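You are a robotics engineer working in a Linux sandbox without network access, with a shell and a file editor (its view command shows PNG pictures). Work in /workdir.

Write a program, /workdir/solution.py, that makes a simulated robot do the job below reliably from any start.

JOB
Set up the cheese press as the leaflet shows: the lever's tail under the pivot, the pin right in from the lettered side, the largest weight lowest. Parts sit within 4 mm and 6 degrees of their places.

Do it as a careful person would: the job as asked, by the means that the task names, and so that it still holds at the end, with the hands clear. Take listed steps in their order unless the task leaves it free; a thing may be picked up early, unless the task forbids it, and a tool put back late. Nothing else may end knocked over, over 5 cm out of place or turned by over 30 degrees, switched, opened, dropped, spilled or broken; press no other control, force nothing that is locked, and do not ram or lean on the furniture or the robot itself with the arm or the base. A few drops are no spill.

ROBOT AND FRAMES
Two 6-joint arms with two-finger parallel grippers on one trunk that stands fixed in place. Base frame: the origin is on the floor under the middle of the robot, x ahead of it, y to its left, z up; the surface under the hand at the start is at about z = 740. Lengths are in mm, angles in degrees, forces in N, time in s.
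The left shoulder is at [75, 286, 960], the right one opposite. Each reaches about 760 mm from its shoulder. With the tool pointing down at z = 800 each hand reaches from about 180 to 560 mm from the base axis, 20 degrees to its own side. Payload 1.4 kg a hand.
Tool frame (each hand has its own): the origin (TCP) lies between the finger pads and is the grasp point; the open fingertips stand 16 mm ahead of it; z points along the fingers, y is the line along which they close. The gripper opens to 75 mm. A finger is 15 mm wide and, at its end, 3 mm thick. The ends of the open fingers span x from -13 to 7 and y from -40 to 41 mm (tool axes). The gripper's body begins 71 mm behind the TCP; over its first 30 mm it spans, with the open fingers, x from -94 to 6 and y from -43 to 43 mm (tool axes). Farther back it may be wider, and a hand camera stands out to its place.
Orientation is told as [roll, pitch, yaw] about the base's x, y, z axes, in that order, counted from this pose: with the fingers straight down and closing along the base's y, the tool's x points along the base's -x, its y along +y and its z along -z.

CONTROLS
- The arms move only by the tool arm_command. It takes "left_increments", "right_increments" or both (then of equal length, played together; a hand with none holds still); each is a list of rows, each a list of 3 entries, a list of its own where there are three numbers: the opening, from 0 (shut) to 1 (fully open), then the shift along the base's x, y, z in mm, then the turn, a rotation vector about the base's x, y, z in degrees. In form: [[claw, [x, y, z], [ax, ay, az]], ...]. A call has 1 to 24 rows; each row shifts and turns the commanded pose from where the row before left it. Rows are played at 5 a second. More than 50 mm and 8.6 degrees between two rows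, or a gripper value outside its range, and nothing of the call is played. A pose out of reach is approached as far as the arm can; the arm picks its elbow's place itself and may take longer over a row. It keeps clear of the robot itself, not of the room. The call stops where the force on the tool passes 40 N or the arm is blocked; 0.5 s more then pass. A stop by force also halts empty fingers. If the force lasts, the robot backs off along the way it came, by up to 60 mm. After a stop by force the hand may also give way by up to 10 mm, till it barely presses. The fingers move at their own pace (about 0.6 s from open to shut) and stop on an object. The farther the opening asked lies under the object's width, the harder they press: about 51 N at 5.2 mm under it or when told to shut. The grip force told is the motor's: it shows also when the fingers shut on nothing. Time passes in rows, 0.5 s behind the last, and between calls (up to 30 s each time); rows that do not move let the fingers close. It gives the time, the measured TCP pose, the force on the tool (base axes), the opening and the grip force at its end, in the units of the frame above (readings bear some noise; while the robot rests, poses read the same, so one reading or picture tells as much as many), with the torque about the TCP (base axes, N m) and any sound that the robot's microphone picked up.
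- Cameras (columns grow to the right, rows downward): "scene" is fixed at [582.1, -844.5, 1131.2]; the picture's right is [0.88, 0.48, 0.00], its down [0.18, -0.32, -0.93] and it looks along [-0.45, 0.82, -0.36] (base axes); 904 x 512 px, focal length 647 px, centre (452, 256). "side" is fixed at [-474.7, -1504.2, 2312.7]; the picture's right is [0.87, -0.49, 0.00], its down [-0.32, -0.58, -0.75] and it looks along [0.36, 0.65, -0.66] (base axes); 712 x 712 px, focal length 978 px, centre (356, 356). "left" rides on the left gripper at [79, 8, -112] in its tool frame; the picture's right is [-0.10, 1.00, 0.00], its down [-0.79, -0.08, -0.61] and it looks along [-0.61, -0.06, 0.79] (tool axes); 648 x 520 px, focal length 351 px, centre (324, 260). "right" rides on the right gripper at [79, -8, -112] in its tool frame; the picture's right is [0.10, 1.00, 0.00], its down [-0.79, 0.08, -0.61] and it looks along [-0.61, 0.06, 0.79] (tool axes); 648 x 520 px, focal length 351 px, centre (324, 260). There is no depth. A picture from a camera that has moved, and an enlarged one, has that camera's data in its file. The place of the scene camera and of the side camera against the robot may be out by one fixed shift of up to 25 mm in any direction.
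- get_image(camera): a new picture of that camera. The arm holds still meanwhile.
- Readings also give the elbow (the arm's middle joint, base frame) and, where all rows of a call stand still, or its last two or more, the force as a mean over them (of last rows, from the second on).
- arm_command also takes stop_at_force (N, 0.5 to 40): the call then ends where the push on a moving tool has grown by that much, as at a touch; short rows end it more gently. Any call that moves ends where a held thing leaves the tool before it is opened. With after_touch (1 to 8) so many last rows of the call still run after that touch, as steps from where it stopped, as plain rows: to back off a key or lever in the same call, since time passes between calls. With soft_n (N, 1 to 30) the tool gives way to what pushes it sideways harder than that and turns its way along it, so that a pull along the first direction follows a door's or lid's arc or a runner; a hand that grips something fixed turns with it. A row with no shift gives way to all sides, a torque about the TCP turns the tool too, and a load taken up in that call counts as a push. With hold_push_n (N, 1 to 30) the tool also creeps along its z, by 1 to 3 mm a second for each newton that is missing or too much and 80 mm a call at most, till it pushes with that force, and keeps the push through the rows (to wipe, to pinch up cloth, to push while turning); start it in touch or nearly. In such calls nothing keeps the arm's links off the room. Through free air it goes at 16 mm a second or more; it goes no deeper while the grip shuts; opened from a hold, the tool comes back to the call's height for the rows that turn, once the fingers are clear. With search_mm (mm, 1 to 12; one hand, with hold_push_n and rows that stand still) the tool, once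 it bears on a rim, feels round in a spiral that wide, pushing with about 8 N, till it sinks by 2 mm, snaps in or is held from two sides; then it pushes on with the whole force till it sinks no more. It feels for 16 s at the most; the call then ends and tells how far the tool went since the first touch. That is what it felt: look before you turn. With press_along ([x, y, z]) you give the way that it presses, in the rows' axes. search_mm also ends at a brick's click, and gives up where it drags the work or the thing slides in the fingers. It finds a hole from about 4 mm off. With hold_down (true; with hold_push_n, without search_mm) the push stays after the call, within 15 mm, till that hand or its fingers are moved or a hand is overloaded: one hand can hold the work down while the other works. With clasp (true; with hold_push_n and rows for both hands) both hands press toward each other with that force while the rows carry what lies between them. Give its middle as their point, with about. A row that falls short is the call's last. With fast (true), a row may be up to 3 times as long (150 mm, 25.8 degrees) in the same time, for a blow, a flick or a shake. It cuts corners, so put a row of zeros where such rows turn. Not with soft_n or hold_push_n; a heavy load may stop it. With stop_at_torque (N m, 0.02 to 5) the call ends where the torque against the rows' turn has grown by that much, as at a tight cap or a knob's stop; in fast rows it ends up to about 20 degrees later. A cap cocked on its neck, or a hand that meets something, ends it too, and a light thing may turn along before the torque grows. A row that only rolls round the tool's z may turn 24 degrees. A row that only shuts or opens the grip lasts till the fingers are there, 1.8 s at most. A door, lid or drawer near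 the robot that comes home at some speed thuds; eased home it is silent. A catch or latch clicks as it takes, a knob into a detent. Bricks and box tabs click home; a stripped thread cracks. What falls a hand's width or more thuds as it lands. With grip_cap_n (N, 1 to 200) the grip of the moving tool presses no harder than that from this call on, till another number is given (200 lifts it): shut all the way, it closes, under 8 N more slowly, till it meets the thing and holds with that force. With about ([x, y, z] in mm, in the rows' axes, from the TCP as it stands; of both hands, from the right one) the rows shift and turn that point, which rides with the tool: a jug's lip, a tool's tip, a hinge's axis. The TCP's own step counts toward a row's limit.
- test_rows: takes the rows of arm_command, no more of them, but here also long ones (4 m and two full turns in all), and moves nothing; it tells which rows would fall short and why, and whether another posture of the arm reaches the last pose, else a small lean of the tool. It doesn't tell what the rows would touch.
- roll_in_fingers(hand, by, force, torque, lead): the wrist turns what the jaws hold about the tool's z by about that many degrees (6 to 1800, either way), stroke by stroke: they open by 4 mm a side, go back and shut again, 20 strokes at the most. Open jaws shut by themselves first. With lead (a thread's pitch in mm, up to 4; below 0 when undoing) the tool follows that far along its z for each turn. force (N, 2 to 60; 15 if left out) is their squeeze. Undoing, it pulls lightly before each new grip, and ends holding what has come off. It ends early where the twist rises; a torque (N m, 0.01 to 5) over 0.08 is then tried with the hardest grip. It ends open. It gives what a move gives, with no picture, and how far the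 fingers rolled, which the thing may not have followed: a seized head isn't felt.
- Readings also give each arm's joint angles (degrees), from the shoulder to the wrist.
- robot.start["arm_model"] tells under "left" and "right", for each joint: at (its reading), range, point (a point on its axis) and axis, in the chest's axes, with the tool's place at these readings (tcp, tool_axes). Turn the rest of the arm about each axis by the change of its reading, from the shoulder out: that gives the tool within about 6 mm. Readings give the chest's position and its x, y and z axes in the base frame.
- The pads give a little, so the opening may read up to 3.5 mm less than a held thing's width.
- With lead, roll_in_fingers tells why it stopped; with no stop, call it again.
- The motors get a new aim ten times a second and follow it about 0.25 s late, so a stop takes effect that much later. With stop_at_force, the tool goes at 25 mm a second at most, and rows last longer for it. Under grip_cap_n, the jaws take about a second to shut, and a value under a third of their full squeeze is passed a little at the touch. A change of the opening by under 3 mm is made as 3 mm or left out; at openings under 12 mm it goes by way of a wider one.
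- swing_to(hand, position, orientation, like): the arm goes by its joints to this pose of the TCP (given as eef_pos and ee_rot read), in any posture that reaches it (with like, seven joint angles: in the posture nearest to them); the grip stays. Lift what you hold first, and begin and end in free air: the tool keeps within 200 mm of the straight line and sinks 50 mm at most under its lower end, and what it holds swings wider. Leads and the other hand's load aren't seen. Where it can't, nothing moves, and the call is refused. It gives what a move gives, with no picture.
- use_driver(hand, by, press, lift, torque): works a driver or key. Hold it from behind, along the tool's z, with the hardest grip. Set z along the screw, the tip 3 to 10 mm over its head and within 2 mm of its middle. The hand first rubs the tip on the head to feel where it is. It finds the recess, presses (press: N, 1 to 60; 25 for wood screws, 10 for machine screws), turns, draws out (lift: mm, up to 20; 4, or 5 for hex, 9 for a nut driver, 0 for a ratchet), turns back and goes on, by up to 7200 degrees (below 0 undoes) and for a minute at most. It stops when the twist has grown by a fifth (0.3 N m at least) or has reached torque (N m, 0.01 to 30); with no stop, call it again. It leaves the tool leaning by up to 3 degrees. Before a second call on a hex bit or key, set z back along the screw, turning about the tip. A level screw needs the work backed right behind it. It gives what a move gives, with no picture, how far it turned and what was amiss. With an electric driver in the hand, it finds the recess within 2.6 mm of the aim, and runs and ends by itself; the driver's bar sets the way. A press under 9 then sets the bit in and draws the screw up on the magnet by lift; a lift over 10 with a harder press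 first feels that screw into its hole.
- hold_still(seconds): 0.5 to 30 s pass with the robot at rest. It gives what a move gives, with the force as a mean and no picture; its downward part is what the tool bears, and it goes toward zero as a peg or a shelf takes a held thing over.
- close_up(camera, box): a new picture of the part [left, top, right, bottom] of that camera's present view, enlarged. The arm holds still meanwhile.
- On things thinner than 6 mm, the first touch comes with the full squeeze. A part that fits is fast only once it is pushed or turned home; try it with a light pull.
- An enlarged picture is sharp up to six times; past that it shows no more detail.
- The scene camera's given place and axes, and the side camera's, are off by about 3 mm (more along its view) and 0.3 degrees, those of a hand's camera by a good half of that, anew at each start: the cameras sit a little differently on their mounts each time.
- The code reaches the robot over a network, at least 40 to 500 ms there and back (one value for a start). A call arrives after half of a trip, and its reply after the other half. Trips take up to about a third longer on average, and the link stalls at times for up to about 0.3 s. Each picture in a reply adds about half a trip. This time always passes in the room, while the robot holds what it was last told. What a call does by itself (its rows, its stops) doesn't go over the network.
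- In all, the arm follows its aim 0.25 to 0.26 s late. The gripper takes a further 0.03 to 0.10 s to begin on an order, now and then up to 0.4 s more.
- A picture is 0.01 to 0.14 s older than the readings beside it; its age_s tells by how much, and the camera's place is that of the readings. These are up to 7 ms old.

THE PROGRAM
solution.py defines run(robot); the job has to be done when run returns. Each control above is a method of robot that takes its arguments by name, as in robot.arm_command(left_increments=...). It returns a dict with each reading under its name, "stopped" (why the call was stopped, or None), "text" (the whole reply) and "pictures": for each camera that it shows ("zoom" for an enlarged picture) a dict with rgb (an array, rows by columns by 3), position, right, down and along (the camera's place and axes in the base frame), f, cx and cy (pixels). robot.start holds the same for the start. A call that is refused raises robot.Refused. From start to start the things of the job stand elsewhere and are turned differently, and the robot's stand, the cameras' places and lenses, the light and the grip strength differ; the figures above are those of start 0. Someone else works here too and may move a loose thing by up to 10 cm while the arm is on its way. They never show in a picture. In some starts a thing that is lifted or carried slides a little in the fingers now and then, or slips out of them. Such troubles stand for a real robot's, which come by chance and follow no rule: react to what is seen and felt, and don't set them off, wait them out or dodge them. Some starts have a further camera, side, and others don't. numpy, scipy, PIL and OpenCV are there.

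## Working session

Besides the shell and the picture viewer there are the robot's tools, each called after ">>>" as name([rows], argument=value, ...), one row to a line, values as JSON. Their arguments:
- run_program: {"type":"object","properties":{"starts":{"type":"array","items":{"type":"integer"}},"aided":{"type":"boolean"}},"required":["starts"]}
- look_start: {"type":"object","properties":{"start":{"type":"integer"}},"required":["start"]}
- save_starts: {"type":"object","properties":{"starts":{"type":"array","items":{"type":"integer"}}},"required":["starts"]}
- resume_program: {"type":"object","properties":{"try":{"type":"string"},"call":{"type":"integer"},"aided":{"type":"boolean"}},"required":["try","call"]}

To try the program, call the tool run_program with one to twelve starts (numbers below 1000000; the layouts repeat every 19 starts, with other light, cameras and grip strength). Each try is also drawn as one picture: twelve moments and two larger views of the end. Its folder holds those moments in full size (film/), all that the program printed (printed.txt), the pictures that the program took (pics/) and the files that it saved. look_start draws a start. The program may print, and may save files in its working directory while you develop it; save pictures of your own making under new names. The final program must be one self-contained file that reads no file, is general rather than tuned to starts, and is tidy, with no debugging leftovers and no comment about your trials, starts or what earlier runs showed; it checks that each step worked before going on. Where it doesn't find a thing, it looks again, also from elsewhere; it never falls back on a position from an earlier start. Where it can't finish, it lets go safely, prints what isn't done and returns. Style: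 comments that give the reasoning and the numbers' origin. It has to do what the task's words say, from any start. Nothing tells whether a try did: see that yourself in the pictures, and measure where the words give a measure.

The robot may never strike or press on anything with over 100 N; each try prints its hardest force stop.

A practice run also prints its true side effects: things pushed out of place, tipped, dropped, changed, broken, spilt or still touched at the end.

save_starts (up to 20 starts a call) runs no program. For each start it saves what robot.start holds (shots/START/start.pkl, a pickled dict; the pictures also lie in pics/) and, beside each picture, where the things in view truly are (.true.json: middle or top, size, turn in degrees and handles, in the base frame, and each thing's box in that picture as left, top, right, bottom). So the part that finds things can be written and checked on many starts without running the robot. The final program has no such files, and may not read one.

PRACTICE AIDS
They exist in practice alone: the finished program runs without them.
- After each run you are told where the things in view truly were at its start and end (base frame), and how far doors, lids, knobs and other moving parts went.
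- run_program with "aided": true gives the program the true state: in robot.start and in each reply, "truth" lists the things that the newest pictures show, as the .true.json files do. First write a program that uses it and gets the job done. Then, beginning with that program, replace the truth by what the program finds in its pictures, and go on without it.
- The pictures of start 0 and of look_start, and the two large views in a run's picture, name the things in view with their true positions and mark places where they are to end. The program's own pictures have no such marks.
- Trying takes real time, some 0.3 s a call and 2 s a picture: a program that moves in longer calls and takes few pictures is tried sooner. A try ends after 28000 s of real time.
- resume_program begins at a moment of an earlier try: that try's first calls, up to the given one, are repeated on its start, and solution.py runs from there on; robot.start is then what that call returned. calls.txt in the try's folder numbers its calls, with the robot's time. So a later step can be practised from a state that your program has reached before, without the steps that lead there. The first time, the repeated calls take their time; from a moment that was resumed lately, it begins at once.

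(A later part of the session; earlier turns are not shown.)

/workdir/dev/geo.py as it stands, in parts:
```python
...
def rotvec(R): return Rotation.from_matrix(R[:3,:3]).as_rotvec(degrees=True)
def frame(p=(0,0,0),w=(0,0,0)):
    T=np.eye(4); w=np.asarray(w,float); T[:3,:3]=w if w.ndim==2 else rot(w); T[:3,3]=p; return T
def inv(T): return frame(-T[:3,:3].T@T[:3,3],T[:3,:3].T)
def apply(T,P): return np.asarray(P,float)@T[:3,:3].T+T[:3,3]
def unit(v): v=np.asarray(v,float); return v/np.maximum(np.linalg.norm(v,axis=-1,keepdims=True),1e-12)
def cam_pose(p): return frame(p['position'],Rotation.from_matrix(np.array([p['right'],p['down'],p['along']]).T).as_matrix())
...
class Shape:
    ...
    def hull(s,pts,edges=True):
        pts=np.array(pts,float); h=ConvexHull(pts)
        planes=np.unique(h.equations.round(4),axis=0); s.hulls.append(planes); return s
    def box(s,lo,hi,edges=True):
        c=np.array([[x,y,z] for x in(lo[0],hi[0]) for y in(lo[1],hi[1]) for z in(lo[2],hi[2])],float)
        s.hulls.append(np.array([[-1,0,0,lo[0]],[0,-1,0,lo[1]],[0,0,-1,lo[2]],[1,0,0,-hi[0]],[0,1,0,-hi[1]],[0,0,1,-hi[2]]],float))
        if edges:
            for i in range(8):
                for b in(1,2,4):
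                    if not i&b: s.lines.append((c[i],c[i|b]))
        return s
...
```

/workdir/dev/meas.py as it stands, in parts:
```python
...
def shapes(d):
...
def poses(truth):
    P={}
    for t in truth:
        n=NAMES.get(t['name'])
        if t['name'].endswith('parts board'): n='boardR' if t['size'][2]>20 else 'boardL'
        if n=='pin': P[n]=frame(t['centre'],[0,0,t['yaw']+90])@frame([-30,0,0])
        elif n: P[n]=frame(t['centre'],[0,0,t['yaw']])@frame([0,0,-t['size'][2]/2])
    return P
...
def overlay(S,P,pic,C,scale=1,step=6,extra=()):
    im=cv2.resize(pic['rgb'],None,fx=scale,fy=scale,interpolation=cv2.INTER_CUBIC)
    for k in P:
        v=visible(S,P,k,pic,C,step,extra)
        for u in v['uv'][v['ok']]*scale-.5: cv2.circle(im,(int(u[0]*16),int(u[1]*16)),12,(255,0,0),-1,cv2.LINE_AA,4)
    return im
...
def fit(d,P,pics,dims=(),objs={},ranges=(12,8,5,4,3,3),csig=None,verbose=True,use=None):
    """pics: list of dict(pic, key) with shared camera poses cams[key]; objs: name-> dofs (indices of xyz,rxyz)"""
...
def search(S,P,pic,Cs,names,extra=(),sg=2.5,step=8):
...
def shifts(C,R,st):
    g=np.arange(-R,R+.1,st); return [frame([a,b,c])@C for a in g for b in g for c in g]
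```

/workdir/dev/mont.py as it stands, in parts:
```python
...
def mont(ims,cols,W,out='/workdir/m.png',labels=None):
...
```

>>> run_program(starts=[14,9], aided=true)

```text
start 14: the program ran to its end; ended at 186 s after 117 calls; force stops 0; side effects: none; picture: runs/004_start14/film.png
truly, at the start (base frame, mm): cheese press base middle [402.0, -55.0, 832.0], turned -92.0 degrees; whey pan middle [318.0, 230.0, 759.0], turned -135.0 degrees; draining plate middle [481.0, 238.0, 760.0], turned -90.0 degrees; cheese mold middle [315.0, -315.0, 784.0], turned -86.0 degrees; curd follower middle [429.0, -302.0, 768.0], turned -86.0 degrees; forked plunger middle [514.0, -297.0, 788.0], turned -86.0 degrees; press lever middle [400.0, 353.0, 787.0], turned 0.0 degrees; plunger pin middle [309.0, -423.0, 759.0], turned -86.0 degrees; large iron weight middle [387.0, -417.0, 757.0], turned -86.0 degrees; medium iron weight middle [457.0, -413.0, 757.0], turned -86.0 degrees; small iron weight middle [541.0, -385.0, 757.0], turned -124.0 degrees; cheese press parts board middle [403.0, -354.0, 752.0], turned -86.0 degrees; cheese press parts board middle [401.0, 268.0, 749.0], turned -90.0 degrees; blue t-shirt middle [585.0, -616.0, 768.0], its own corners (two of the hem, then the upper outer ends) [[522.0, -598.0, 742.0], [551.0, -685.0, 742.0], [581.0, -712.0, 741.0], [541.0, -534.0, 741.0]], the middle of its top edge [685.0, -637.0, 742.0], 20% lying open
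truly, at the end (base frame, mm): cheese press base middle [335.0, -59.0, 832.0], turned -90.0 degrees; whey pan middle [318.0, 230.0, 759.0], turned -135.0 degrees; draining plate middle [481.0, 238.0, 760.0], turned -90.0 degrees; cheese mold middle [315.0, -315.0, 784.0], turned -86.0 degrees; curd follower middle [429.0, -302.0, 768.0], turned -86.0 degrees; forked plunger middle [514.0, -297.0, 788.0], turned -86.0 degrees; press lever middle [400.0, 353.0, 787.0], turned 0.0 degrees; plunger pin middle [309.0, -423.0, 759.0], turned -86.0 degrees; large iron weight middle [387.0, -417.0, 757.0], turned -86.0 degrees; medium iron weight middle [457.0, -413.0, 757.0], turned -86.0 degrees; small iron weight middle [541.0, -385.0, 757.0], turned -124.0 degrees; cheese press parts board middle [401.0, 268.0, 749.0], turned -90.0 degrees; cheese press parts board middle [403.0, -354.0, 752.0], turned -86.0 degrees; blue t-shirt middle [585.0, -616.0, 768.0], its own corners (two of the hem, then the upper outer ends) [[522.0, -598.0, 742.0], [551.0, -685.0, 742.0], [581.0, -712.0, 741.0], [541.0, -534.0, 741.0]], the middle of its top edge [685.0, -637.0, 742.0], 20% lying open
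l [ 514.6 -113.4  963.3] err [-2.9 -4.   0.6] [-0.2  0.3 -0.9] F [-5.1, -2.6, -0.7] None
right t 115.8 goal [ 461.  -214.9  906.2] err [ 0.4 -2.1  0.4] [-0.7 -0.   0.5] F [-1.7, -0.4, -2.1] None
right t 118.5 goal [ 400. -250. 1000.] err [ 1.  -1.2 -0.2] [-0.5  0.1 -0.7] F [0.3, 0.4, -3.7] None
right t 121.0 goal [ 330. -430. 1000.] err [-0.4 -0.5  1.8] [-0.2 -0.3 -0.5] F [-4.0, 2.1, -1.7] None
left t 123.6 goal [426.2 320.5 995.9] err [-1.7 -0.4  0.4] [-0.4  0.2  0.6] F [-5.8, 0.1, -2.1] None
left t 127.3 goal [513.3 178.6 995.9] err [-0.6  2.5 -0. ] [ 0.5  0.2 -0.4] F [2.4, -0.2, 1.9] None
left t 129.8 goal [365.7 175.2 994.6] err [ 2.9  0.2 -0.9] [-0.2 -0.4 -0.8] F [3.5, 0.1, 1.3] None
left t 132.3 goal [ 448.8  286.6 1000.4] err [ 3.6 -0.4  1.2] [-0.3 -0.7  0.5] F [-7.0, -1.1, -3.6] None
left t 135.8 goal [ 368.2  395.6 1005.2] err [ 0.4 -1.3 -0.7] [-0.6  0.5  0.6] F [4.1, 0.0, 1.3] None
left t 138.7 goal [402.5 216.4 990.3] err [-0.4 -1.1  0.4] [-0.4  0.3  0.5] F [-4.3, 2.2, -2.2] None
left t 140.8 goal [472.2 193.8 994.2] err [-2.1  1.9  0.7] [0.6 0.5 0.7] F [-5.6, 0.5, -2.4] None
left t 143.6 goal [ 519.8  127.  1007. ] err [-0.8  1.   0.3] [-0.3  0.3 -0.9] F [-7.7, 3.8, -3.8] None
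left t 146.7 goal [ 400.  300. 1000.] err [ 4.4  1.6 -1.4] [ 0.  -0.2  0.5] F [6.2, -0.3, 0.4] None
left t 148.8 goal [398.9 359.3 872.1] err [-1.2  1.1  1.1] [0.2 0.6 0.3] F [-1.9, -0.5, 0.8] None
left t 151.1 goal [354.2 267.8 915. ] err [ 4.1  0.7 -1. ] [-0.5 -0.2 -0.8] F [3.6, -0.4, 0.3] None
left t 153.8 goal [493.6 354.5 918.1] err [ 2.8 -0.6  0.8] [-0.4 -0.6  0.7] F [-7.6, -0.2, -1.9] None
left t 157.4 goal [344.3 393.7 913.2] err [-1.   2.7 -0.4] [ 0.3  0.9 -0.7] F [3.4, 2.0, 0.1] None
left t 159.9 goal [336.4 261.8 924. ] err [3.  3.5 0. ] [ 0.3 -0.4 -0.9] F [4.3, 0.7, 0.5] None
left t 164.9 goal [359.3 316.8 881.5] err [-0.3  0.9 -0.7] [-0.5  1.   0.8] F [3.7, 0.1, 0.2] None
left t 169.8 goal [338.7 259.7 885.3] err [ 3.4  2.4 -1.4] [ 0.1 -0.3 -1. ] F [3.4, -0.4, -0.4] None
left t 175.2 goal [511.3 365.4 923.7] err [-1.5  2.7 -0.7] [0.2 0.4 0.7] F [2.3, -1.0, 0.7] None
left t 178.1 goal [352.4 291.2 877.5] err [ 0.3  4.7 -1.5] [ 0.6  0.5 -0.4] F [5.7, 0.6, 0.1] None
left t 180.8 goal [384.8 246.6 929.3] err [ 2.4 -0.4 -0.4] [-0.4 -0.2  0.5] F [-3.9, 1.2, -1.5] None
left t 183.1 goal [411.6 346.5 882.5] err [-1.   2.7  0.3] [ 0.6  0.6 -0.4] F [-5.5, -0.3, 0.2] None
left t 185.2 goal [371.1 300.5 907.1] err [-1.5  0.8 -2.2] [-0.4  1.   0.3] F [4.1, 0.6, 0.0] None

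start 9: the program ran to its end; ended at 159 s after 117 calls; force stops 0; side effects: none; picture: runs/004_start9/film.png
truly, at the start (base frame, mm): cheese press base middle [430.0, -45.0, 832.0], turned -87.0 degrees; whey pan middle [322.0, 238.0, 759.0], turned -91.0 degrees; draining plate middle [477.0, 236.0, 760.0], turned -91.0 degrees; cheese mold middle [320.0, -310.0, 784.0], turned -90.0 degrees; curd follower middle [435.0, -305.0, 768.0], turned -90.0 degrees; forked plunger middle [528.0, -335.0, 788.0], turned 19.0 degrees; press lever middle [398.0, 352.0, 787.0], turned -1.0 degrees; plunger pin middle [307.0, -417.0, 759.0], turned -90.0 degrees; large iron weight middle [385.0, -417.0, 757.0], turned -90.0 degrees; medium iron weight middle [457.0, -404.0, 757.0], turned 77.0 degrees; small iron weight middle [528.0, -413.0, 757.0], turned -94.0 degrees; cheese press parts board middle [398.0, 267.0, 749.0], turned -91.0 degrees; cheese press parts board middle [405.0, -355.0, 752.0], turned -90.0 degrees
truly, at the end (base frame, mm): cheese press base middle [430.0, -45.0, 832.0], turned -87.0 degrees; whey pan middle [322.0, 238.0, 759.0], turned -91.0 degrees; draining plate middle [477.0, 236.0, 760.0], turned -91.0 degrees; cheese mold middle [320.0, -310.0, 784.0], turned -90.0 degrees; curd follower middle [435.0, -305.0, 768.0], turned -90.0 degrees; forked plunger middle [528.0, -335.0, 788.0], turned 19.0 degrees; press lever middle [398.0, 352.0, 787.0], turned -1.0 degrees; plunger pin middle [307.0, -417.0, 759.0], turned -90.0 degrees; large iron weight middle [385.0, -417.0, 757.0], turned -90.0 degrees; medium iron weight middle [457.0, -404.0, 757.0], turned 77.0 degrees; small iron weight middle [528.0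, -413.0, 757.0], turned -94.0 degrees; cheese press parts board middle [398.0, 267.0, 749.0], turned -91.0 degrees; cheese press parts board middle [405.0, -355.0, 752.0], turned -90.0 degrees; blue t-shirt middle [585.0, -616.0, 768.0], its own corners (two of the hem, then the upper outer ends) [[522.0, -598.0, 742.0], [551.0, -685.0, 742.0], [581.0, -712.0, 741.0], [541.0, -534.0, 741.0]], the middle of its top edge [685.0, -637.0, 742.0], 20% lying open
al [ 514.6 -113.4  963.3] err [-2.2 -3.5  1.3] [-0.2  0.1 -0.7] F [1.5, 1.4, 2.1] None
right t 99.4 goal [ 461.  -214.9  906.2] err [ 1.5 -1.8 -0.1] [-0.5 -0.3  0.5] F [5.9, 0.9, 0.5] None
right t 101.6 goal [ 400. -250. 1000.] err [ 1.2  0.  -0.6] [-0.1 -0.2 -0.9] F [-0.5, 0.2, -1.0] None
right t 104.0 goal [ 330. -430. 1000.] err [ 0.1 -0.3  2. ] [-0.1 -0.5 -0.5] F [-4.8, 2.4, -2.9] None
left t 106.4 goal [426.2 320.5 995.9] err [-2.7 -1.5  0.7] [-0.3  0.5  0.3] F [-4.1, 0.7, -2.6] None
left t 109.6 goal [513.3 178.6 995.9] err [-2.4  3.2  1.5] [ 0.6  0.2 -0.4] F [-4.9, 1.0, -1.5] None
left t 111.7 goal [365.7 175.2 994.6] err [ 2.6 -0.8  0.2] [-0.3 -0.5 -0.6] F [3.9, -1.3, 1.4] None
left t 113.7 goal [ 448.8  286.6 1000.4] err [ 2.8 -0.2  1.8] [-0.2 -0.7  0.2] F [-6.5, 0.2, -3.3] None
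left t 116.6 goal [ 368.2  395.6 1005.2] err [-0.4 -1.3  0.4] [-0.5  0.6  0.5] F [6.0, 0.3, 2.1] None
left t 119.0 goal [402.5 216.4 990.3] err [-2.1 -0.5  1.1] [-0.4  0.2  0.1] F [-5.2, 1.4, -2.7] None
left t 120.7 goal [472.2 193.8 994.2] err [-1.9  2.6  1.3] [0.7 0.4 0.3] F [-5.8, 0.7, -2.9] None
left t 123.0 goal [ 519.8  127.  1007. ] err [ 1.5 -0.3  2. ] [-0.4 -0.3 -0.8] F [-7.7, 4.0, -3.5] None
left t 125.6 goal [ 400.  300. 1000.] err [2.7 1.8 0.3] [ 0.3 -0.6  0.4] F [2.3, 0.5, -0.2] None
left t 127.6 goal [398.9 359.3 872.1] err [-1.   1.3  2.8] [0.4 0.5 0.5] F [-0.3, -0.3, 1.9] None
left t 129.4 goal [354.2 267.8 915. ] err [ 2.3  0.4 -0.3] [-0.5 -0.3 -0.7] F [4.1, -1.0, 1.0] None
left t 131.7 goal [493.6 354.5 918.1] err [ 2.5 -0.3  1.5] [-0.4 -0.4  0.5] F [-7.1, -1.8, -1.5] None
left t 134.8 goal [344.3 393.7 913.2] err [-1.7  1.6  1.8] [ 0.1  0.7 -0.5] F [4.4, 1.6, 1.1] None
left t 136.8 goal [336.4 261.8 924. ] err [2.4 2.6 1.9] [ 0.5 -0.3 -0.7] F [4.1, 0.4, 0.1] None
left t 141.3 goal [359.3 316.8 881.5] err [-0.7  0.9  0.2] [-0.5  0.7  0.6] F [2.4, -0.2, 0.1] None
left t 145.7 goal [338.7 259.7 885.3] err [ 2.5  1.5 -0. ] [ 0.1 -0.5 -0.9] F [3.2, 0.1, 0.5] None
left t 150.6 goal [511.3 365.4 923.7] err [-1.7  2.2  0.6] [-0.1  0.7  0.8] F [-4.8, -0.1, -0.6] None
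left t 153.1 goal [352.4 291.2 877.5] err [ 1.1  4.3 -0.3] [ 0.4  0.3 -0.4] F [4.1, -0.6, -0.4] None
left t 155.3 goal [384.8 246.6 929.3] err [ 2.6 -0.1 -0.2] [-0.5 -0.2  0.3] F [-3.0, 0.8, -0.7] None
left t 157.2 goal [411.6 346.5 882.5] err [-1.7  3.5 -0.1] [ 0.8  0.4 -0.5] F [-4.7, -0.1, -0.1] None
left t 158.9 goal [371.1 300.5 907.1] err [-0.8  0.6 -0.9] [-0.3  0.9  0.3] F [3.7, 1.0, 0.9] None
```

```bash
cd /workdir/dev; cat > t2.py <<'E'
from meas import *; from mont import mont
L=pickle.load(open('/workdir/runs/004_start14/log.pkl','rb')); last=None
for l in L:
    if l[0]=='go':
        r=l[4]; e=np.linalg.norm(np.array(r[l[1]+'_eef_pos'])-l[2]); g=(l[1],r['t'],l[2].round(),round(e,1),r[l[1]+'_wrist_force'])
    tr=(l[4] if l[0]=='go' else l[5]).get('truth',[])
    for t in tr:
        if t['name']=='cheese press base' and t['centre']!=last: last=t['centre']; print(last,g)
print(max((np.linalg.norm(np.array(l[4][l[1]+'_eef_pos'])-l[2]),l[4]['t']) for l in L if l[0]=='go'))
L=[l for l in L if l[0]=='pic']
mont([L[i][3]['rgb'][:,180:724] for i in(3,6,9,4,7,10)]+[L[i][3]['rgb'][:512,52:596] for i in (11,17)],4,480)
E
python3 t2.py
```

```text
[402.0, -55.0, 832.0] ('left', 3.7, array([ 300.,  420., 1000.]), np.float64(2.0), [-4.0, -2.5, -2.7])
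[335.0, -59.0, 832.0] ('right', 50.7, array([ 513., -132.,  943.]), np.float64(3.6), [-6.9, -3.0, -1.2])
(np.float64(5.011040482914952), 110.2)
```

View /workdir/m.png

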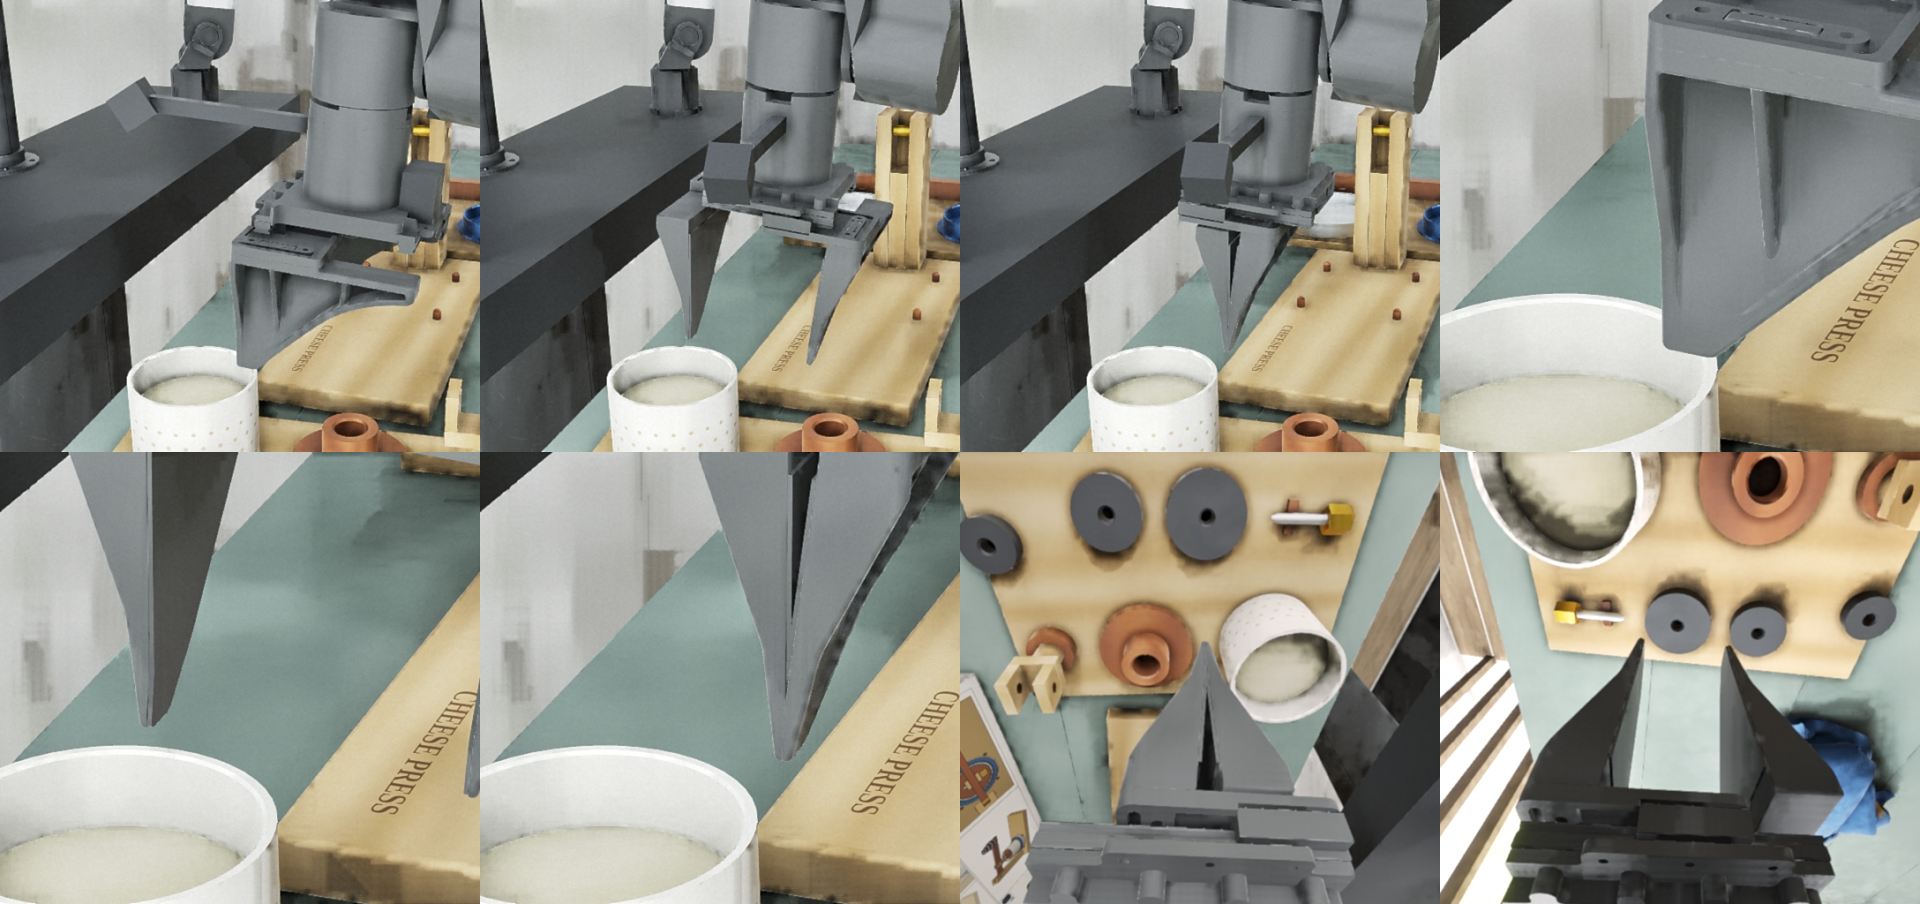

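```bash
cd /workdir/dev; cat >> meas.py <<'E'
R0=np.diag([-1.,1,-1])
def tool(r,h): return frame(r[h+'_eef_pos'],Rotation.from_euler('xyz',r[h+'_ee_rot'],degrees=True).as_matrix()@R0)
def gripper(o):
    s=Shape()
    for g in(1,-1):
        s.hull([[x,g*(o/2+y),z] for x,y,z in((9,-1,18),(-10,-1,18),(9,4,18),(-10,4,18),(14,-1,-50),(14,24,-50),(-94,-1,-50),(-94,12,-50),(14,24,-62))])
    return s.box([-94,-62,-200],[12,62,-48],0)
E
cat > t3.py <<'E'
from meas import *; from mont import mont
import json
d=dict(D); d.update(bt=20,px0=-160,px1=-120,py=18,pivx=-135,pivz=167,pivr=5,cx=-50,f_rb=20,f_t=12,f_rs=12,f_rc=13.5,p_z=38,p_fl=50,p_r=11,h_ro=20,h_ri=12,l_hx=-50,l_sx=120,pan_f=3,l_sr=3)
out=[]
for run,sn in(('003_start4',4),('004_start14',14),('004_start9',9)):
    st=pickle.load(open(f'/workdir/shots/{sn}/start.pkl','rb'))
    L=[l for l in pickle.load(open(f'/workdir/runs/{run}/log.pkl','rb')) if l[0]=='pic']
    P={}
    for c in('scene','side'): P.update(poses(json.load(open(f'/workdir/shots/{sn}/pics/000_{c}.true.json'))['things']))
    P0=dict(P)
    p=dict(st['pictures']['scene'],key='s'); C0=cam_pose(p)
    p['C'],s=search(shapes(d),P,p,shifts(C0,30,3),list(P)); fit(d,P,[p],ranges=(6,4,3,3,2),verbose=False)
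    print(run,s,p['C'][:3,3]-C0[:3,3],rotvec(p['C']@inv(C0)))
    pics=[p]+[dict(l[3],key='s',C=p['C']) for l in L[:9 if sn==4 else 3]]
    for i,l in enumerate(L):
        if l[1]=='scene': continue
        P.update(poses(l[5].get('truth',[]))); h=l[1]; q=dict(l[3]); C=cam_pose(q); T=tool(l[4],h); ex=[(gripper(l[4][h+'_opening']),inv(C)@T)]
        q.update(key=f'{h}{i}',extra=ex,hand=h,read=l[4],C0=C,P=dict(P),i=i)
        if q['f']>400: q['key']=pics[-1]['key']; q['C']=pics[-1]['C']; pics.append(q); continue
        S=shapes(d); W=T@frame([-42,0,-200])
        for ra,stp,sg in((6,1.5,5),(1.5,.5,2.5)):
            g=np.arange(-ra,ra+.01,stp); Wc=C@inv(cam_pose(q))@W
            C,s=search(S,P,q,[Wc@frame(w=[a,b,c])@inv(Wc)@C for a in g for b in g for c in g],list(P),[(a,C@b) for a,b in ex],sg)
        q['C']=C; fit(d,P,[q],ranges=(12,10,8,6,4,3,3,2),verbose=False)
        E=q['C']@inv(q['C0']); print(h[0],i,'%.2f %.2f'%(s,q['q'][0]),(apply(E,T[:3,3])-T[:3,3]).round(1),rotvec(E).round(1),end=' | ' if i%2 else '\n')
        pics.append(q)
    for q in pics: q.pop('lab',None)
    out.append((run,P0,pics))
pickle.dump((d,out),open('fits.pkl','wb'))
E
time python3 t3.py | cut -c1-140 | sed 's/  */ /g'
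```

```text
003_start4 0.6511821636195761 [-13.93769737 -15.37901466 -10.10192544] [-0.06169301 0.12470054 -0.03995498]
r 9 0.64 0.34 [1.1 2.8 0.8] [ 0.3 -3. 2.4] | r 11 0.62 0.36 [2.8 1.5 1. ] [ 0.4 -2.6 1.8] | r 13 0.67 0.39 [1.8 1.5 1. ] [ 0. -2.8 2.6]
r 5 0.68 0.33 [-3.6 0.7 0.4] [-0.6 4.1 0.9] | r 8 0.59 0.36 [ 1.1 0.3 -2.4] [-1. 4.7 0.7]
r 11 0.54 0.33 [ 1.4 0. -2.5] [-0.9 4.8 0.8] | r 14 0.62 0.36 [-2.6 1.8 -0.3] [-0.5 4. 1.2]
r 17 0.55 0.24 [-5.5 7.7 -0.6] [1. 4.3 1.5] | r 18 0.39 0.15 [ -3.6 -17. -1.6] [-5.4 0.9 -0.6]
r 19 0.67 0.43 [-3.3 -6.7 -1.3] [-2.3 3.7 0.5] | r 20 0.46 0.26 [ -1. -14.8 -0.6] [-3.9 1.7 1. ]
r 21 0.66 0.33 [ 1. -6. -1.2] [-2.1 3.9 0.7] | r 22 0.74 0.40 [ 2.1 -11.5 -2.3] [-3.8 2.2 -0. ]
r 23 0.57 0.34 [-1.4 -3.3 -4.7] [-1.2 4.5 0.5] | r 24 0.68 0.36 [ 3.4 -11.4 -0.4] [-3.6 2.1 0.8]
r 25 0.67 0.36 [-2.1 -4.4 -1.5] [-2. 4. 0.5] | r 26 0.66 0.67 [ 7. -15.5 -2. ] [-5. 1.4 0.2]
r 27 0.68 0.41 [-5.7 2.2 -5.5] [-0.5 4.5 0.4] | r 28 0.56 0.45 [-5.1 7.3 -5.4] [0.3 4.7 0.8]
r 29 0.53 0.29 [ -0.6 -12.9 0.2] [-3.6 2.9 0.6] | r 30 0.56 0.37 [-1. -6.2 -1.4] [-2.9 3.4 0.5]
r 31 0.54 0.32 [ -2.7 -13.7 -4.4] [-3. 3.1 0.6] | r 32 0.64 0.45 [-6.8 1.6 -3.6] [-0.2 4.4 0.8]
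r 33 0.68 0.44 [-3.6 -1.5 0.8] [-1.1 4. 0.7] | r 34 0.50 0.26 [ -1.5 -12.9 -4.5] [-3.5 2.1 0.2]
r 35 0.59 0.38 [-4.5 -5.4 -6.3] [-3.1 3.4 0.5] | r 36 0.62 0.39 [-2.5 -3.5 -2.7] [-1.8 4.4 0.5]
r 37 0.65 0.44 [-4.8 0.9 -3.3] [-1. 4.6 0.8] | r 38 0.56 0.27 [ -4.5 -14.5 -2.2] [-3.5 1.8 1. ]
r 39 0.62 0.35 [-2.8 -1.4 -0.9] [-1.8 4.4 0.6] | r 40 0.53 0.28 [ -4. -15.3 -7.8] [-3.2 0.7 -0.8]
r 41 0.59 0.37 [-5.2 -3.7 -3.9] [-3. 3.7 0.9] | l 42 0.59 0.38 [-3.3 0.2 4.6] [-1.2 -2. 0.6]
l 43 0.73 0.54 [-10. -0.1 5.7] [-0.6 -3.1 0.7] | l 44 0.70 0.45 [-2.3 -1.5 6. ] [-1. -1.7 0.8]
l 45 0.71 0.34 [-5.2 5.4 3.1] [-1.7 -3.1 0.1] | l 46 0.74 0.44 [-3.5 1.2 2. ] [-1. -2.6 0.7]
l 47 0.58 0.29 [-2.7 -7. 3.7] [-0.5 -1.3 0.7] | l 48 0.52 0.44 [-6.1 -0.4 5.1] [-1.3 -2. 0.4]/workdir/dev/meas.py:147: RuntimeWarning: Mean of empty slice.
  sc.append((A[v,u]*c2+B[v,u]*s2).mean())
numpy/_core/_methods.py:144: RuntimeWarning: invalid value encountered in scalar divide
  ret = ret.dtype.type(ret / rcount)
Traceback (most recent call last):
  File "/workdir/dev/t3.py", line 24, in <module>
    q['C']=C; fit(d,P,[q],ranges=(12,10,8,6,4,3,3,2),verbose=False)
              ~~~^^^^^^^^^^^^^^^^^^^^^^^^^^^^^^^^^^^^^^^^^^^^^^^^^^
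  File "/workdir/dev/meas.py", line 118, in fit
    tot=np.vstack(tot)
ValueError: need at least one array to concatenate

real	0m27.582s
user	0m26.623s
sys	0m0.796s
```

```bash
cd /workdir/dev; sed -i "s/q\['C'\]=C; fit(d,P,\[q\]/q['C']=C\n        if not s>.3: continue\n        fit(d,P,[q]/" t3.py; python3 t3.py 2>/dev/null > t3.txt; grep -c . t3.txt; grep start t3.txt
cat > t4.py <<'E'
from meas import *
from scipy.optimize import least_squares
np.set_printoptions(suppress=True,linewidth=160,precision=2)
d,out=pickle.load(open('fits.pkl','rb'))
J=[0,1,3,4,5,6]
def fk(m,q,chest):
    T=frame(chest); fr=[]
    for j,a in zip(J,q):
        p=np.array(m['point'][j]); ax=unit(m['axis'][j]); fr.append((apply(T,p),T[:3,:3]@ax))
        T=T@frame(p,ax*(a-m['at'][j]))@frame(-p)
    return T@frame(m['tcp'],Rotation.from_matrix(np.array(m['tool_axes']).T).as_matrix()),fr
for run,P0,pics in out[1:]:
    st=pickle.load(open(f"/workdir/shots/{run.split('start')[1]}/start.pkl",'rb'))
    for h in('left','right'):
        Q=[p for p in pics if p.get('hand')==h and p['f']<400]; m=st['arm_model'][h]
        qs=[np.array(p['read'][h+'_joint angles'])[J] for p in Q]; ch=st['chest position']
        F=[fk(m,q,ch) for q in qs]
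        e=np.array([np.r_[f[0][:3,3]-tool(p['read'],h)[:3,3],rotvec(f[0]@inv(tool(p['read'],h)))] for f,p in zip(F,Q)])
        print(run,h,len(Q),'fk vs reading max',abs(e).max(0))
        M=inv(tool(Q[0]['read'],h))@Q[0]['C0']
        def tau(T,fr):
            ms=[(fr[2][0]*.5+fr[1][0]*.5,1.4),(fr[3][0]*.5+fr[2][0]*.5,1.),(fr[4][0],.5),(apply(T,[-40,0,-110]),.9)]; first=[2,3,4,6]
            return np.array([sum(np.cross(c-fr[j][0],[0,0,-9.81e-3*mm])@fr[j][1] for (c,mm),k in zip(ms,first) if j<k) for j in range(6)])
        TA=[tau(*f) for f in F]
        def res(x,mode):
            r=[]
            for q,p,f,ta in zip(qs,Q,F,TA):
                dq=x[:6]+(x[12:18]*ta if mode>0 else 0)
                T=fk(m,q+dq,ch)[0]@inv(f[0])@tool(p['read'],h)
                C=(frame(x[18:21],x[21:24]) if mode>1 else np.eye(4))@T@M@frame(x[6:9],x[9:12])
                E=inv(C)@p['C']; Tt=inv(M)[:3,3]+[0,0,40]
                r.append(np.r_[C[:3,:3]@(apply(E,Tt)-Tt),C[:3,:3]@rotvec(E)*4])
            return np.array(r)
        for mode in(0,1,2):
            pr=np.r_[[3]*6,[1.5]*3,[.2]*3,[.5]*6,[3]*3,[.5]*3]
            s=least_squares(lambda x:np.r_[res(x,mode).ravel(),x/pr],np.zeros(24),loss='soft_l1')
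            r=res(s.x,mode); print('  ',mode,'mad',np.median(abs(r),0)*1.5/[1,1,1,4,4,4],'q',s.x[:6],'mount',s.x[6:12],s.x[12:18] if mode==1 else s.x[18:] if mode==2 else '')
        if run=='004_start9' and h=='right': print((r/[1,1,1,4,4,4]).T.round(1)); print(np.array(TA)[:3])
E
python3 t4.py | sed 's/  */ /g'
```

```text
52
003_start4 0.6511821636195761 [-13.93769737 -15.37901466 -10.10192544] [-0.06169301  0.12470054 -0.03995498]
r 9 0.64 0.34 [1.1 2.8 0.8] [ 0.3 -3.   2.4] | r 11 0.62 0.36 [2.8 1.5 1. ] [ 0.4 -2.6  1.8] | r 13 0.67 0.39 [1.8 1.5 1. ] [ 0.  -2.8  2.6] | r 15 0.52 0.42 [ 0.1 -1.8  3. ] [-0.1 -3.3  2.2] | r 17 0.46 0.23 [0.1 1.3 5.4] [-0.7 -2.4  4.1] | r 19 0.57 0.28 [0.9 4.5 2. ] [ 0.3 -3.2  2.3] | l 21 0.71 0.34 [-1.7 -4.   0.5] [1.4 1.  1.7] | l 23 0.73 0.39 [-0.7 -1.3  0.3] [0.3 1.9 1.9] | l 25 0.79 0.42 [ 0.7 -1.2 -1.4] [-1.   1.8  1.6] | l 27 0.73 0.40 [-0.7 -0.6 -2.9] [-1.2  2.1  1.5] | l 29 0.65 0.39 [ 2.3 -2.1 -0.4] [-0.1  1.5  1.7] | l 31 0.64 0.37 [-2.7  6.5 -1.6] [1.  1.9 1.7] | l 33 0.55 0.37 [-1.7  5.  -4.4] [0.7 1.9 1.4] | 004_start14 0.6125652682874628 [-12.81636604 -12.33676306 -13.43171333] [-0.17622756  0.15381444  0.05061042]
l 61 0.60 0.33 [-2.7  0.2  4.4] [-1.4 -2.   0.8] | 004_start9 0.5660040837105406 [  4.39555869  22.12765594 -11.86598427] [ 0.20213776 -0.41574934  0.16181901]
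004_start14 left 19 fk vs reading max [0.5 0.39 0.51 0.09 0.1 0.11]
 0 mad [1.8 2.04 2.81 0.5 0.65 0.26] q [-0.44 -2.03 1.53 -1.31 -0.76 0.39] mount [-0.16 -1.71 0.85 -0.28 -0.09 -0.06] 
 1 mad [1.84 2.1 1.83 0.55 0.54 0.27] q [-0.5 -3.25 1.04 -1.07 -0.84 0.33] mount [-0.24 -2.18 2.5 -0.19 -0.04 -0.02] [-0. 0.13 0.09 0.19 0.42 -0.01]
 2 mad [1.48 1.21 1.21 0.35 0.37 0.25] q [-0.54 1.86 -1.78 -0.04 -0.59 0.57] mount [-0.33 0.54 -0.87 -0.18 -0.12 -0.07] [ 1.91 -1.84 -6.59 -0.22 -1.01 -0.3 ]
004_start14 right 29 fk vs reading max [0.56 0.5 0.7 0.08 0.09 0.11]
 0 mad [2.06 8.9 3.15 0.48 0.46 0.3 ] q [ 0.32 2.73 -3.28 4.25 1.62 -0.55] mount [-2.26 0.88 -0.38 0.31 -0.13 -0.03] 
 1 mad [1.28 9.38 1.37 0.48 0.71 0.27] q [ 0.24 5.49 -3.64 4.03 1.57 -0.64] mount [-1.63 0.52 -1.78 0.15 -0.2 -0.07] [-0. -0.27 0.02 0.53 -0.68 0.01]
 2 mad [1.03 1.11 0.61 0.27 0.37 0.3 ] q [-1.4 -0.08 0.58 4.39 2.3 -0.24] mount [-2.41 -0.06 -3.56 -0.11 -0.05 0.02] [25.15 9.47 -7.95 0.59 -1.04 2.04]
004_start9 left 19 fk vs reading max [0.38 0.43 0.42 0.1 0.12 0.13]
 0 mad [1.21 1.03 1.42 0.27 0.36 0.11] q [-0.54 -1.22 1.54 -1.45 -1.6 -2.39] mount [-2.2 0.37 -0.49 -0.1 -0.25 -0.05] 
 1 mad [0.87 1.19 1.08 0.26 0.43 0.11] q [-0.52 -1.72 0.53 -1.34 -1.61 -2.38] mount [-2.01 0.09 0.12 -0.06 -0.25 -0.05] [ 0. 0.05 0.21 -0. 0.33 0.02]
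 2 mad [0.49 0.99 1.16 0.3 0.28 0.11] q [-0.5 0.39 -0.78 -0.7 -1.45 -2.04] mount [-1.85 0.46 -0.66 -0.07 -0.28 -0.06] [ 2.71 0.22 -3.3 -0.12 -0.61 -0.32]
004_start9 right 29 fk vs reading max [0.71 0.63 0.74 0.09 0.14 0.11]
 0 mad [1.19 1.43 1.25 0.17 0.33 0.22] q [ 0.57 -0.97 1.62 -1.84 1.46 1. ] mount [-0.63 0.63 -0.9 -0.07 -0.06 -0.02] 
 1 mad [1.23 1.17 0.74 0.16 0.25 0.2 ] q [ 0.57 -1.95 0.6 -1.61 1.47 1. ] mount [-0.72 -0.08 0.75 -0.04 -0.04 0.01] [0. 0.09 0.19 0.13 0.14 0.05]
 2 mad [1.01 0.97 0.55 0.15 0.21 0.18] q [ 0.24 -0.67 0.06 -0.89 1.2 0.62] mount [-0.79 0.47 -0.02 -0.02 -0.03 0.01] [-0.53 -1.02 -4.63 -0.21 -0.16 -0.1 ]
[[ 0.3 -0.2 -0.5 0.7 -0.2 1. -1.1 0.1 1. 2.4 0.2 -1.2 -0.3 -1.7 0.7 0.3 0.3 0.1 -2. -1.1 0.7 0.2 -1.2 -0.8 -0. 1.4
 -0.1 0.9 -0.2]
 [ -0.7 0.4 0.4 0.8 0.3 -1.5 0.3 0.5 -0.6 -24.3 -0.6 1.6 0.7 -0. -0.9 -0.8 0.6 0.3 -1.5 -0.1 1.7 -0.4 0.7 2.7 0.3 -1.
 0.1 -1.9 0.1]
 [ 0.3 -0.2 -0.3 0.2 -0.3 0.4 -0.5 -0.3 0.1 -1. -0.1 -1.3 0.6 0.7 0.5 0.3 0.5 1.4 -0.9 0.4 -0.1 0.1 0.4 -0.1 -0.6 0.2
 0.4 -1.2 -0.6]
 [ 0.1 -0.1 -0. -0. 0. 0.2 -0.5 -0.3 -0.1 0.1 0.2 -0.6 0. -0.1 -0. 0.1 0.1 0. 0.2 0.1 -0.1 -0.3 0. 0. -0.2 0.3
 0.1 0.4 -0.1]
 [ 0. 0.1 -0.1 -0.1 0.2 0.4 -0.6 0.3 0.1 0.7 -0.2 -0.7 -0.3 -0.1 0.1 0.1 0. -0. -0.6 -0.4 -0. 0. -0.3 -0.4 0.1 0.6
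 -0. 0.3 -0. ]
 [ 0.1 -0.1 -0.1 0.3 0.2 0.2 -0.2 0. -0.1 -0.4 -0.1 -0. -0.1 -0.2 0.1 0.2 0.1 -0.1 0.1 -0.1 0. 0.1 0.2 -0. 0.1 0.2
 -0. -0.2 0.2]]
[[ 0. 8.56 4.76 0.15 -0.01 -0. ]
 [ 0. 7.15 4.68 0.18 -0.04 -0. ]
 [ 0. 7.15 4.68 0.18 -0.04 -0. ]]
```

```bash
cd /workdir/dev; cat > t5.py <<'E'
from meas import *
d,out=pickle.load(open('fits.pkl','rb'))
dims=[k for k in d]
res=[]
for run,P0,pics in out:
    P=dict(pics[-1]['P']); 
    for k in P0: P.setdefault(k,P0[k])
    if run=='003_start4': P['mold']=P0['mold']; use=[k for k in P]; Q=[q for q in pics if q.get('i',0)<13 or q['i']>16]
    elif run=='004_start14': Q=[q for q in pics if 'P' in q and np.allclose(q['P']['base'],P['base'])]
    else: Q=pics
    objs={k:(0,1,5) if k in('base','boardL','plunger','lever','pin') else (0,1) for k in P if k!='boardR'}
    fit(d,P,Q,objs=objs,ranges=(6,4),verbose=False)
    fit(d,P,Q,dims=dims,objs=objs,ranges=(8,6,4,3,3),verbose=False)
    print(run,Q[0]['q'],' '.join(f'{k}={v:.1f}' for k,v in d.items()),flush=True)
    for q in pics: q.pop('lab',None)
    res.append((run,P,Q))
pickle.dump((d,res),open('fits2.pkl','wb'))
E
time python3 t5.py
```

```text
003_start4 (np.float64(0.4853814090421026), np.float64(0.3548544569734692)) bt=20.3 px0=-160.7 px1=-120.0 py=21.1 slot=8.3 slotz=129.9 pivx=-134.1 pivz=167.2 pivr=5.0 pivo=-0.2 cx=-50.2 pegd=47.8 pegr=4.0 pegh=9.6 pegc=1.7 pan_ro=62.3 pan_ri=58.9 pan_f=4.0 pan_cz=3.6 pan_cr=59.3 pl_rf=57.7 pl_f=4.8 pl_ro=51.1 pl_ri=48.3 pl_fl=4.0 m_ro=46.8 m_ri=43.0 m_rc=44.1 m_zc=67.2 m_curd=43.9 f_t=11.9 f_rb=20.1 f_rs=11.5 f_rc=13.0 f_zc=34.5 p_r=11.1 p_z=38.5 p_fl=50.3 p_gap=8.8 p_hz=62.3 p_hr=4.3 l_w=8.0 l_h=24.1 l_hx=-49.9 l_hz=12.2 l_hr=4.3 l_sx=120.9 l_dr=15.1 l_dt=2.1 l_sr=3.9 l_tx=-139.8 n_h=18.0 n_r=3.5 n_cz=55.1 n_cr=1.3 w_r=4.5 w_rc=6.2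 w_zc=12.6 h_x=-50.3 h_y=115.6 h_ro=20.1 h_ri=12.2 h_z=23.9
004_start14 (np.float64(0.5396891260664938), np.float64(0.333811468249673)) bt=21.0 px0=-161.4 px1=-121.2 py=22.6 slot=8.7 slotz=128.8 pivx=-135.0 pivz=167.2 pivr=6.0 pivo=-0.4 cx=-50.8 pegd=47.4 pegr=3.7 pegh=8.5 pegc=0.1 pan_ro=62.3 pan_ri=59.0 pan_f=3.7 pan_cz=1.7 pan_cr=60.2 pl_rf=57.6 pl_f=3.9 pl_ro=51.0 pl_ri=48.0 pl_fl=4.3 m_ro=46.8 m_ri=42.8 m_rc=43.5 m_zc=67.0 m_curd=43.9 f_t=12.0 f_rb=20.2 f_rs=11.1 f_rc=12.3 f_zc=34.4 p_r=11.4 p_z=38.3 p_fl=49.9 p_gap=8.7 p_hz=62.4 p_hr=3.6 l_w=8.1 l_h=24.3 l_hx=-49.3 l_hz=12.3 l_hr=4.3 l_sx=121.8 l_dr=15.1 l_dt=1.2 l_sr=4.0 l_tx=-141.7 n_h=17.8 n_r=3.7 n_cz=55.5 n_cr=1.1 w_r=4.3 w_rc=5.2 w_zc=13.2 h_x=-50.1 h_y=115.6 h_ro=19.9 h_ri=11.7 h_z=23.3
004_start9 (np.float64(0.532132403091986), np.float64(0.336256502078085)) bt=21.1 px0=-161.0 px1=-121.2 py=24.0 slot=9.1 slotz=128.5 pivx=-134.8 pivz=167.9 pivr=5.3 pivo=-0.4 cx=-50.8 pegd=47.4 pegr=3.7 pegh=9.0 pegc=-0.0 pan_ro=62.3 pan_ri=58.8 pan_f=4.1 pan_cz=1.5 pan_cr=60.9 pl_rf=57.6 pl_f=4.9 pl_ro=51.0 pl_ri=47.8 pl_fl=4.9 m_ro=46.8 m_ri=42.9 m_rc=43.1 m_zc=66.9 m_curd=44.0 f_t=12.1 f_rb=20.2 f_rs=11.2 f_rc=12.1 f_zc=34.4 p_r=11.1 p_z=38.5 p_fl=50.6 p_gap=8.6 p_hz=62.1 p_hr=4.1 l_w=8.1 l_h=24.1 l_hx=-48.9 l_hz=12.0 l_hr=4.3 l_sx=121.9 l_dr=15.2 l_dt=1.4 l_sr=4.0 l_tx=-142.1 n_h=17.3 n_r=3.6 n_cz=55.1 n_cr=0.7 w_r=4.2 w_rc=5.1 w_zc=12.8 h_x=-50.1 h_y=115.7 h_ro=20.1 h_ri=11.7 h_z=23.8
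real	2m25.622s
user	4m47.510s
sys	0m0.332s
```

```bash
cd /workdir/dev; cat > t6.py <<'E'
from meas import *; from mont import mont
d,res=pickle.load(open('fits2.pkl','rb')); S=shapes(d)
ims=[]
run,P,Q=res[2]; ims+=[overlay(S,P,Q[i],Q[i]['C'],step=9)[:,150:786] for i in(1,2,3)]
run,P,Q=res[0]; ims+=[overlay(S,P,Q[9],Q[9]['C'],step=9)[:,150:786]]+[overlay(S,P,q,q['C'],step=9)[:512,:636] for q in Q if q.get('i') in(34,18)]
mont(ims,3,636)
E
python3 t6.py
```

```text
(no output)
```

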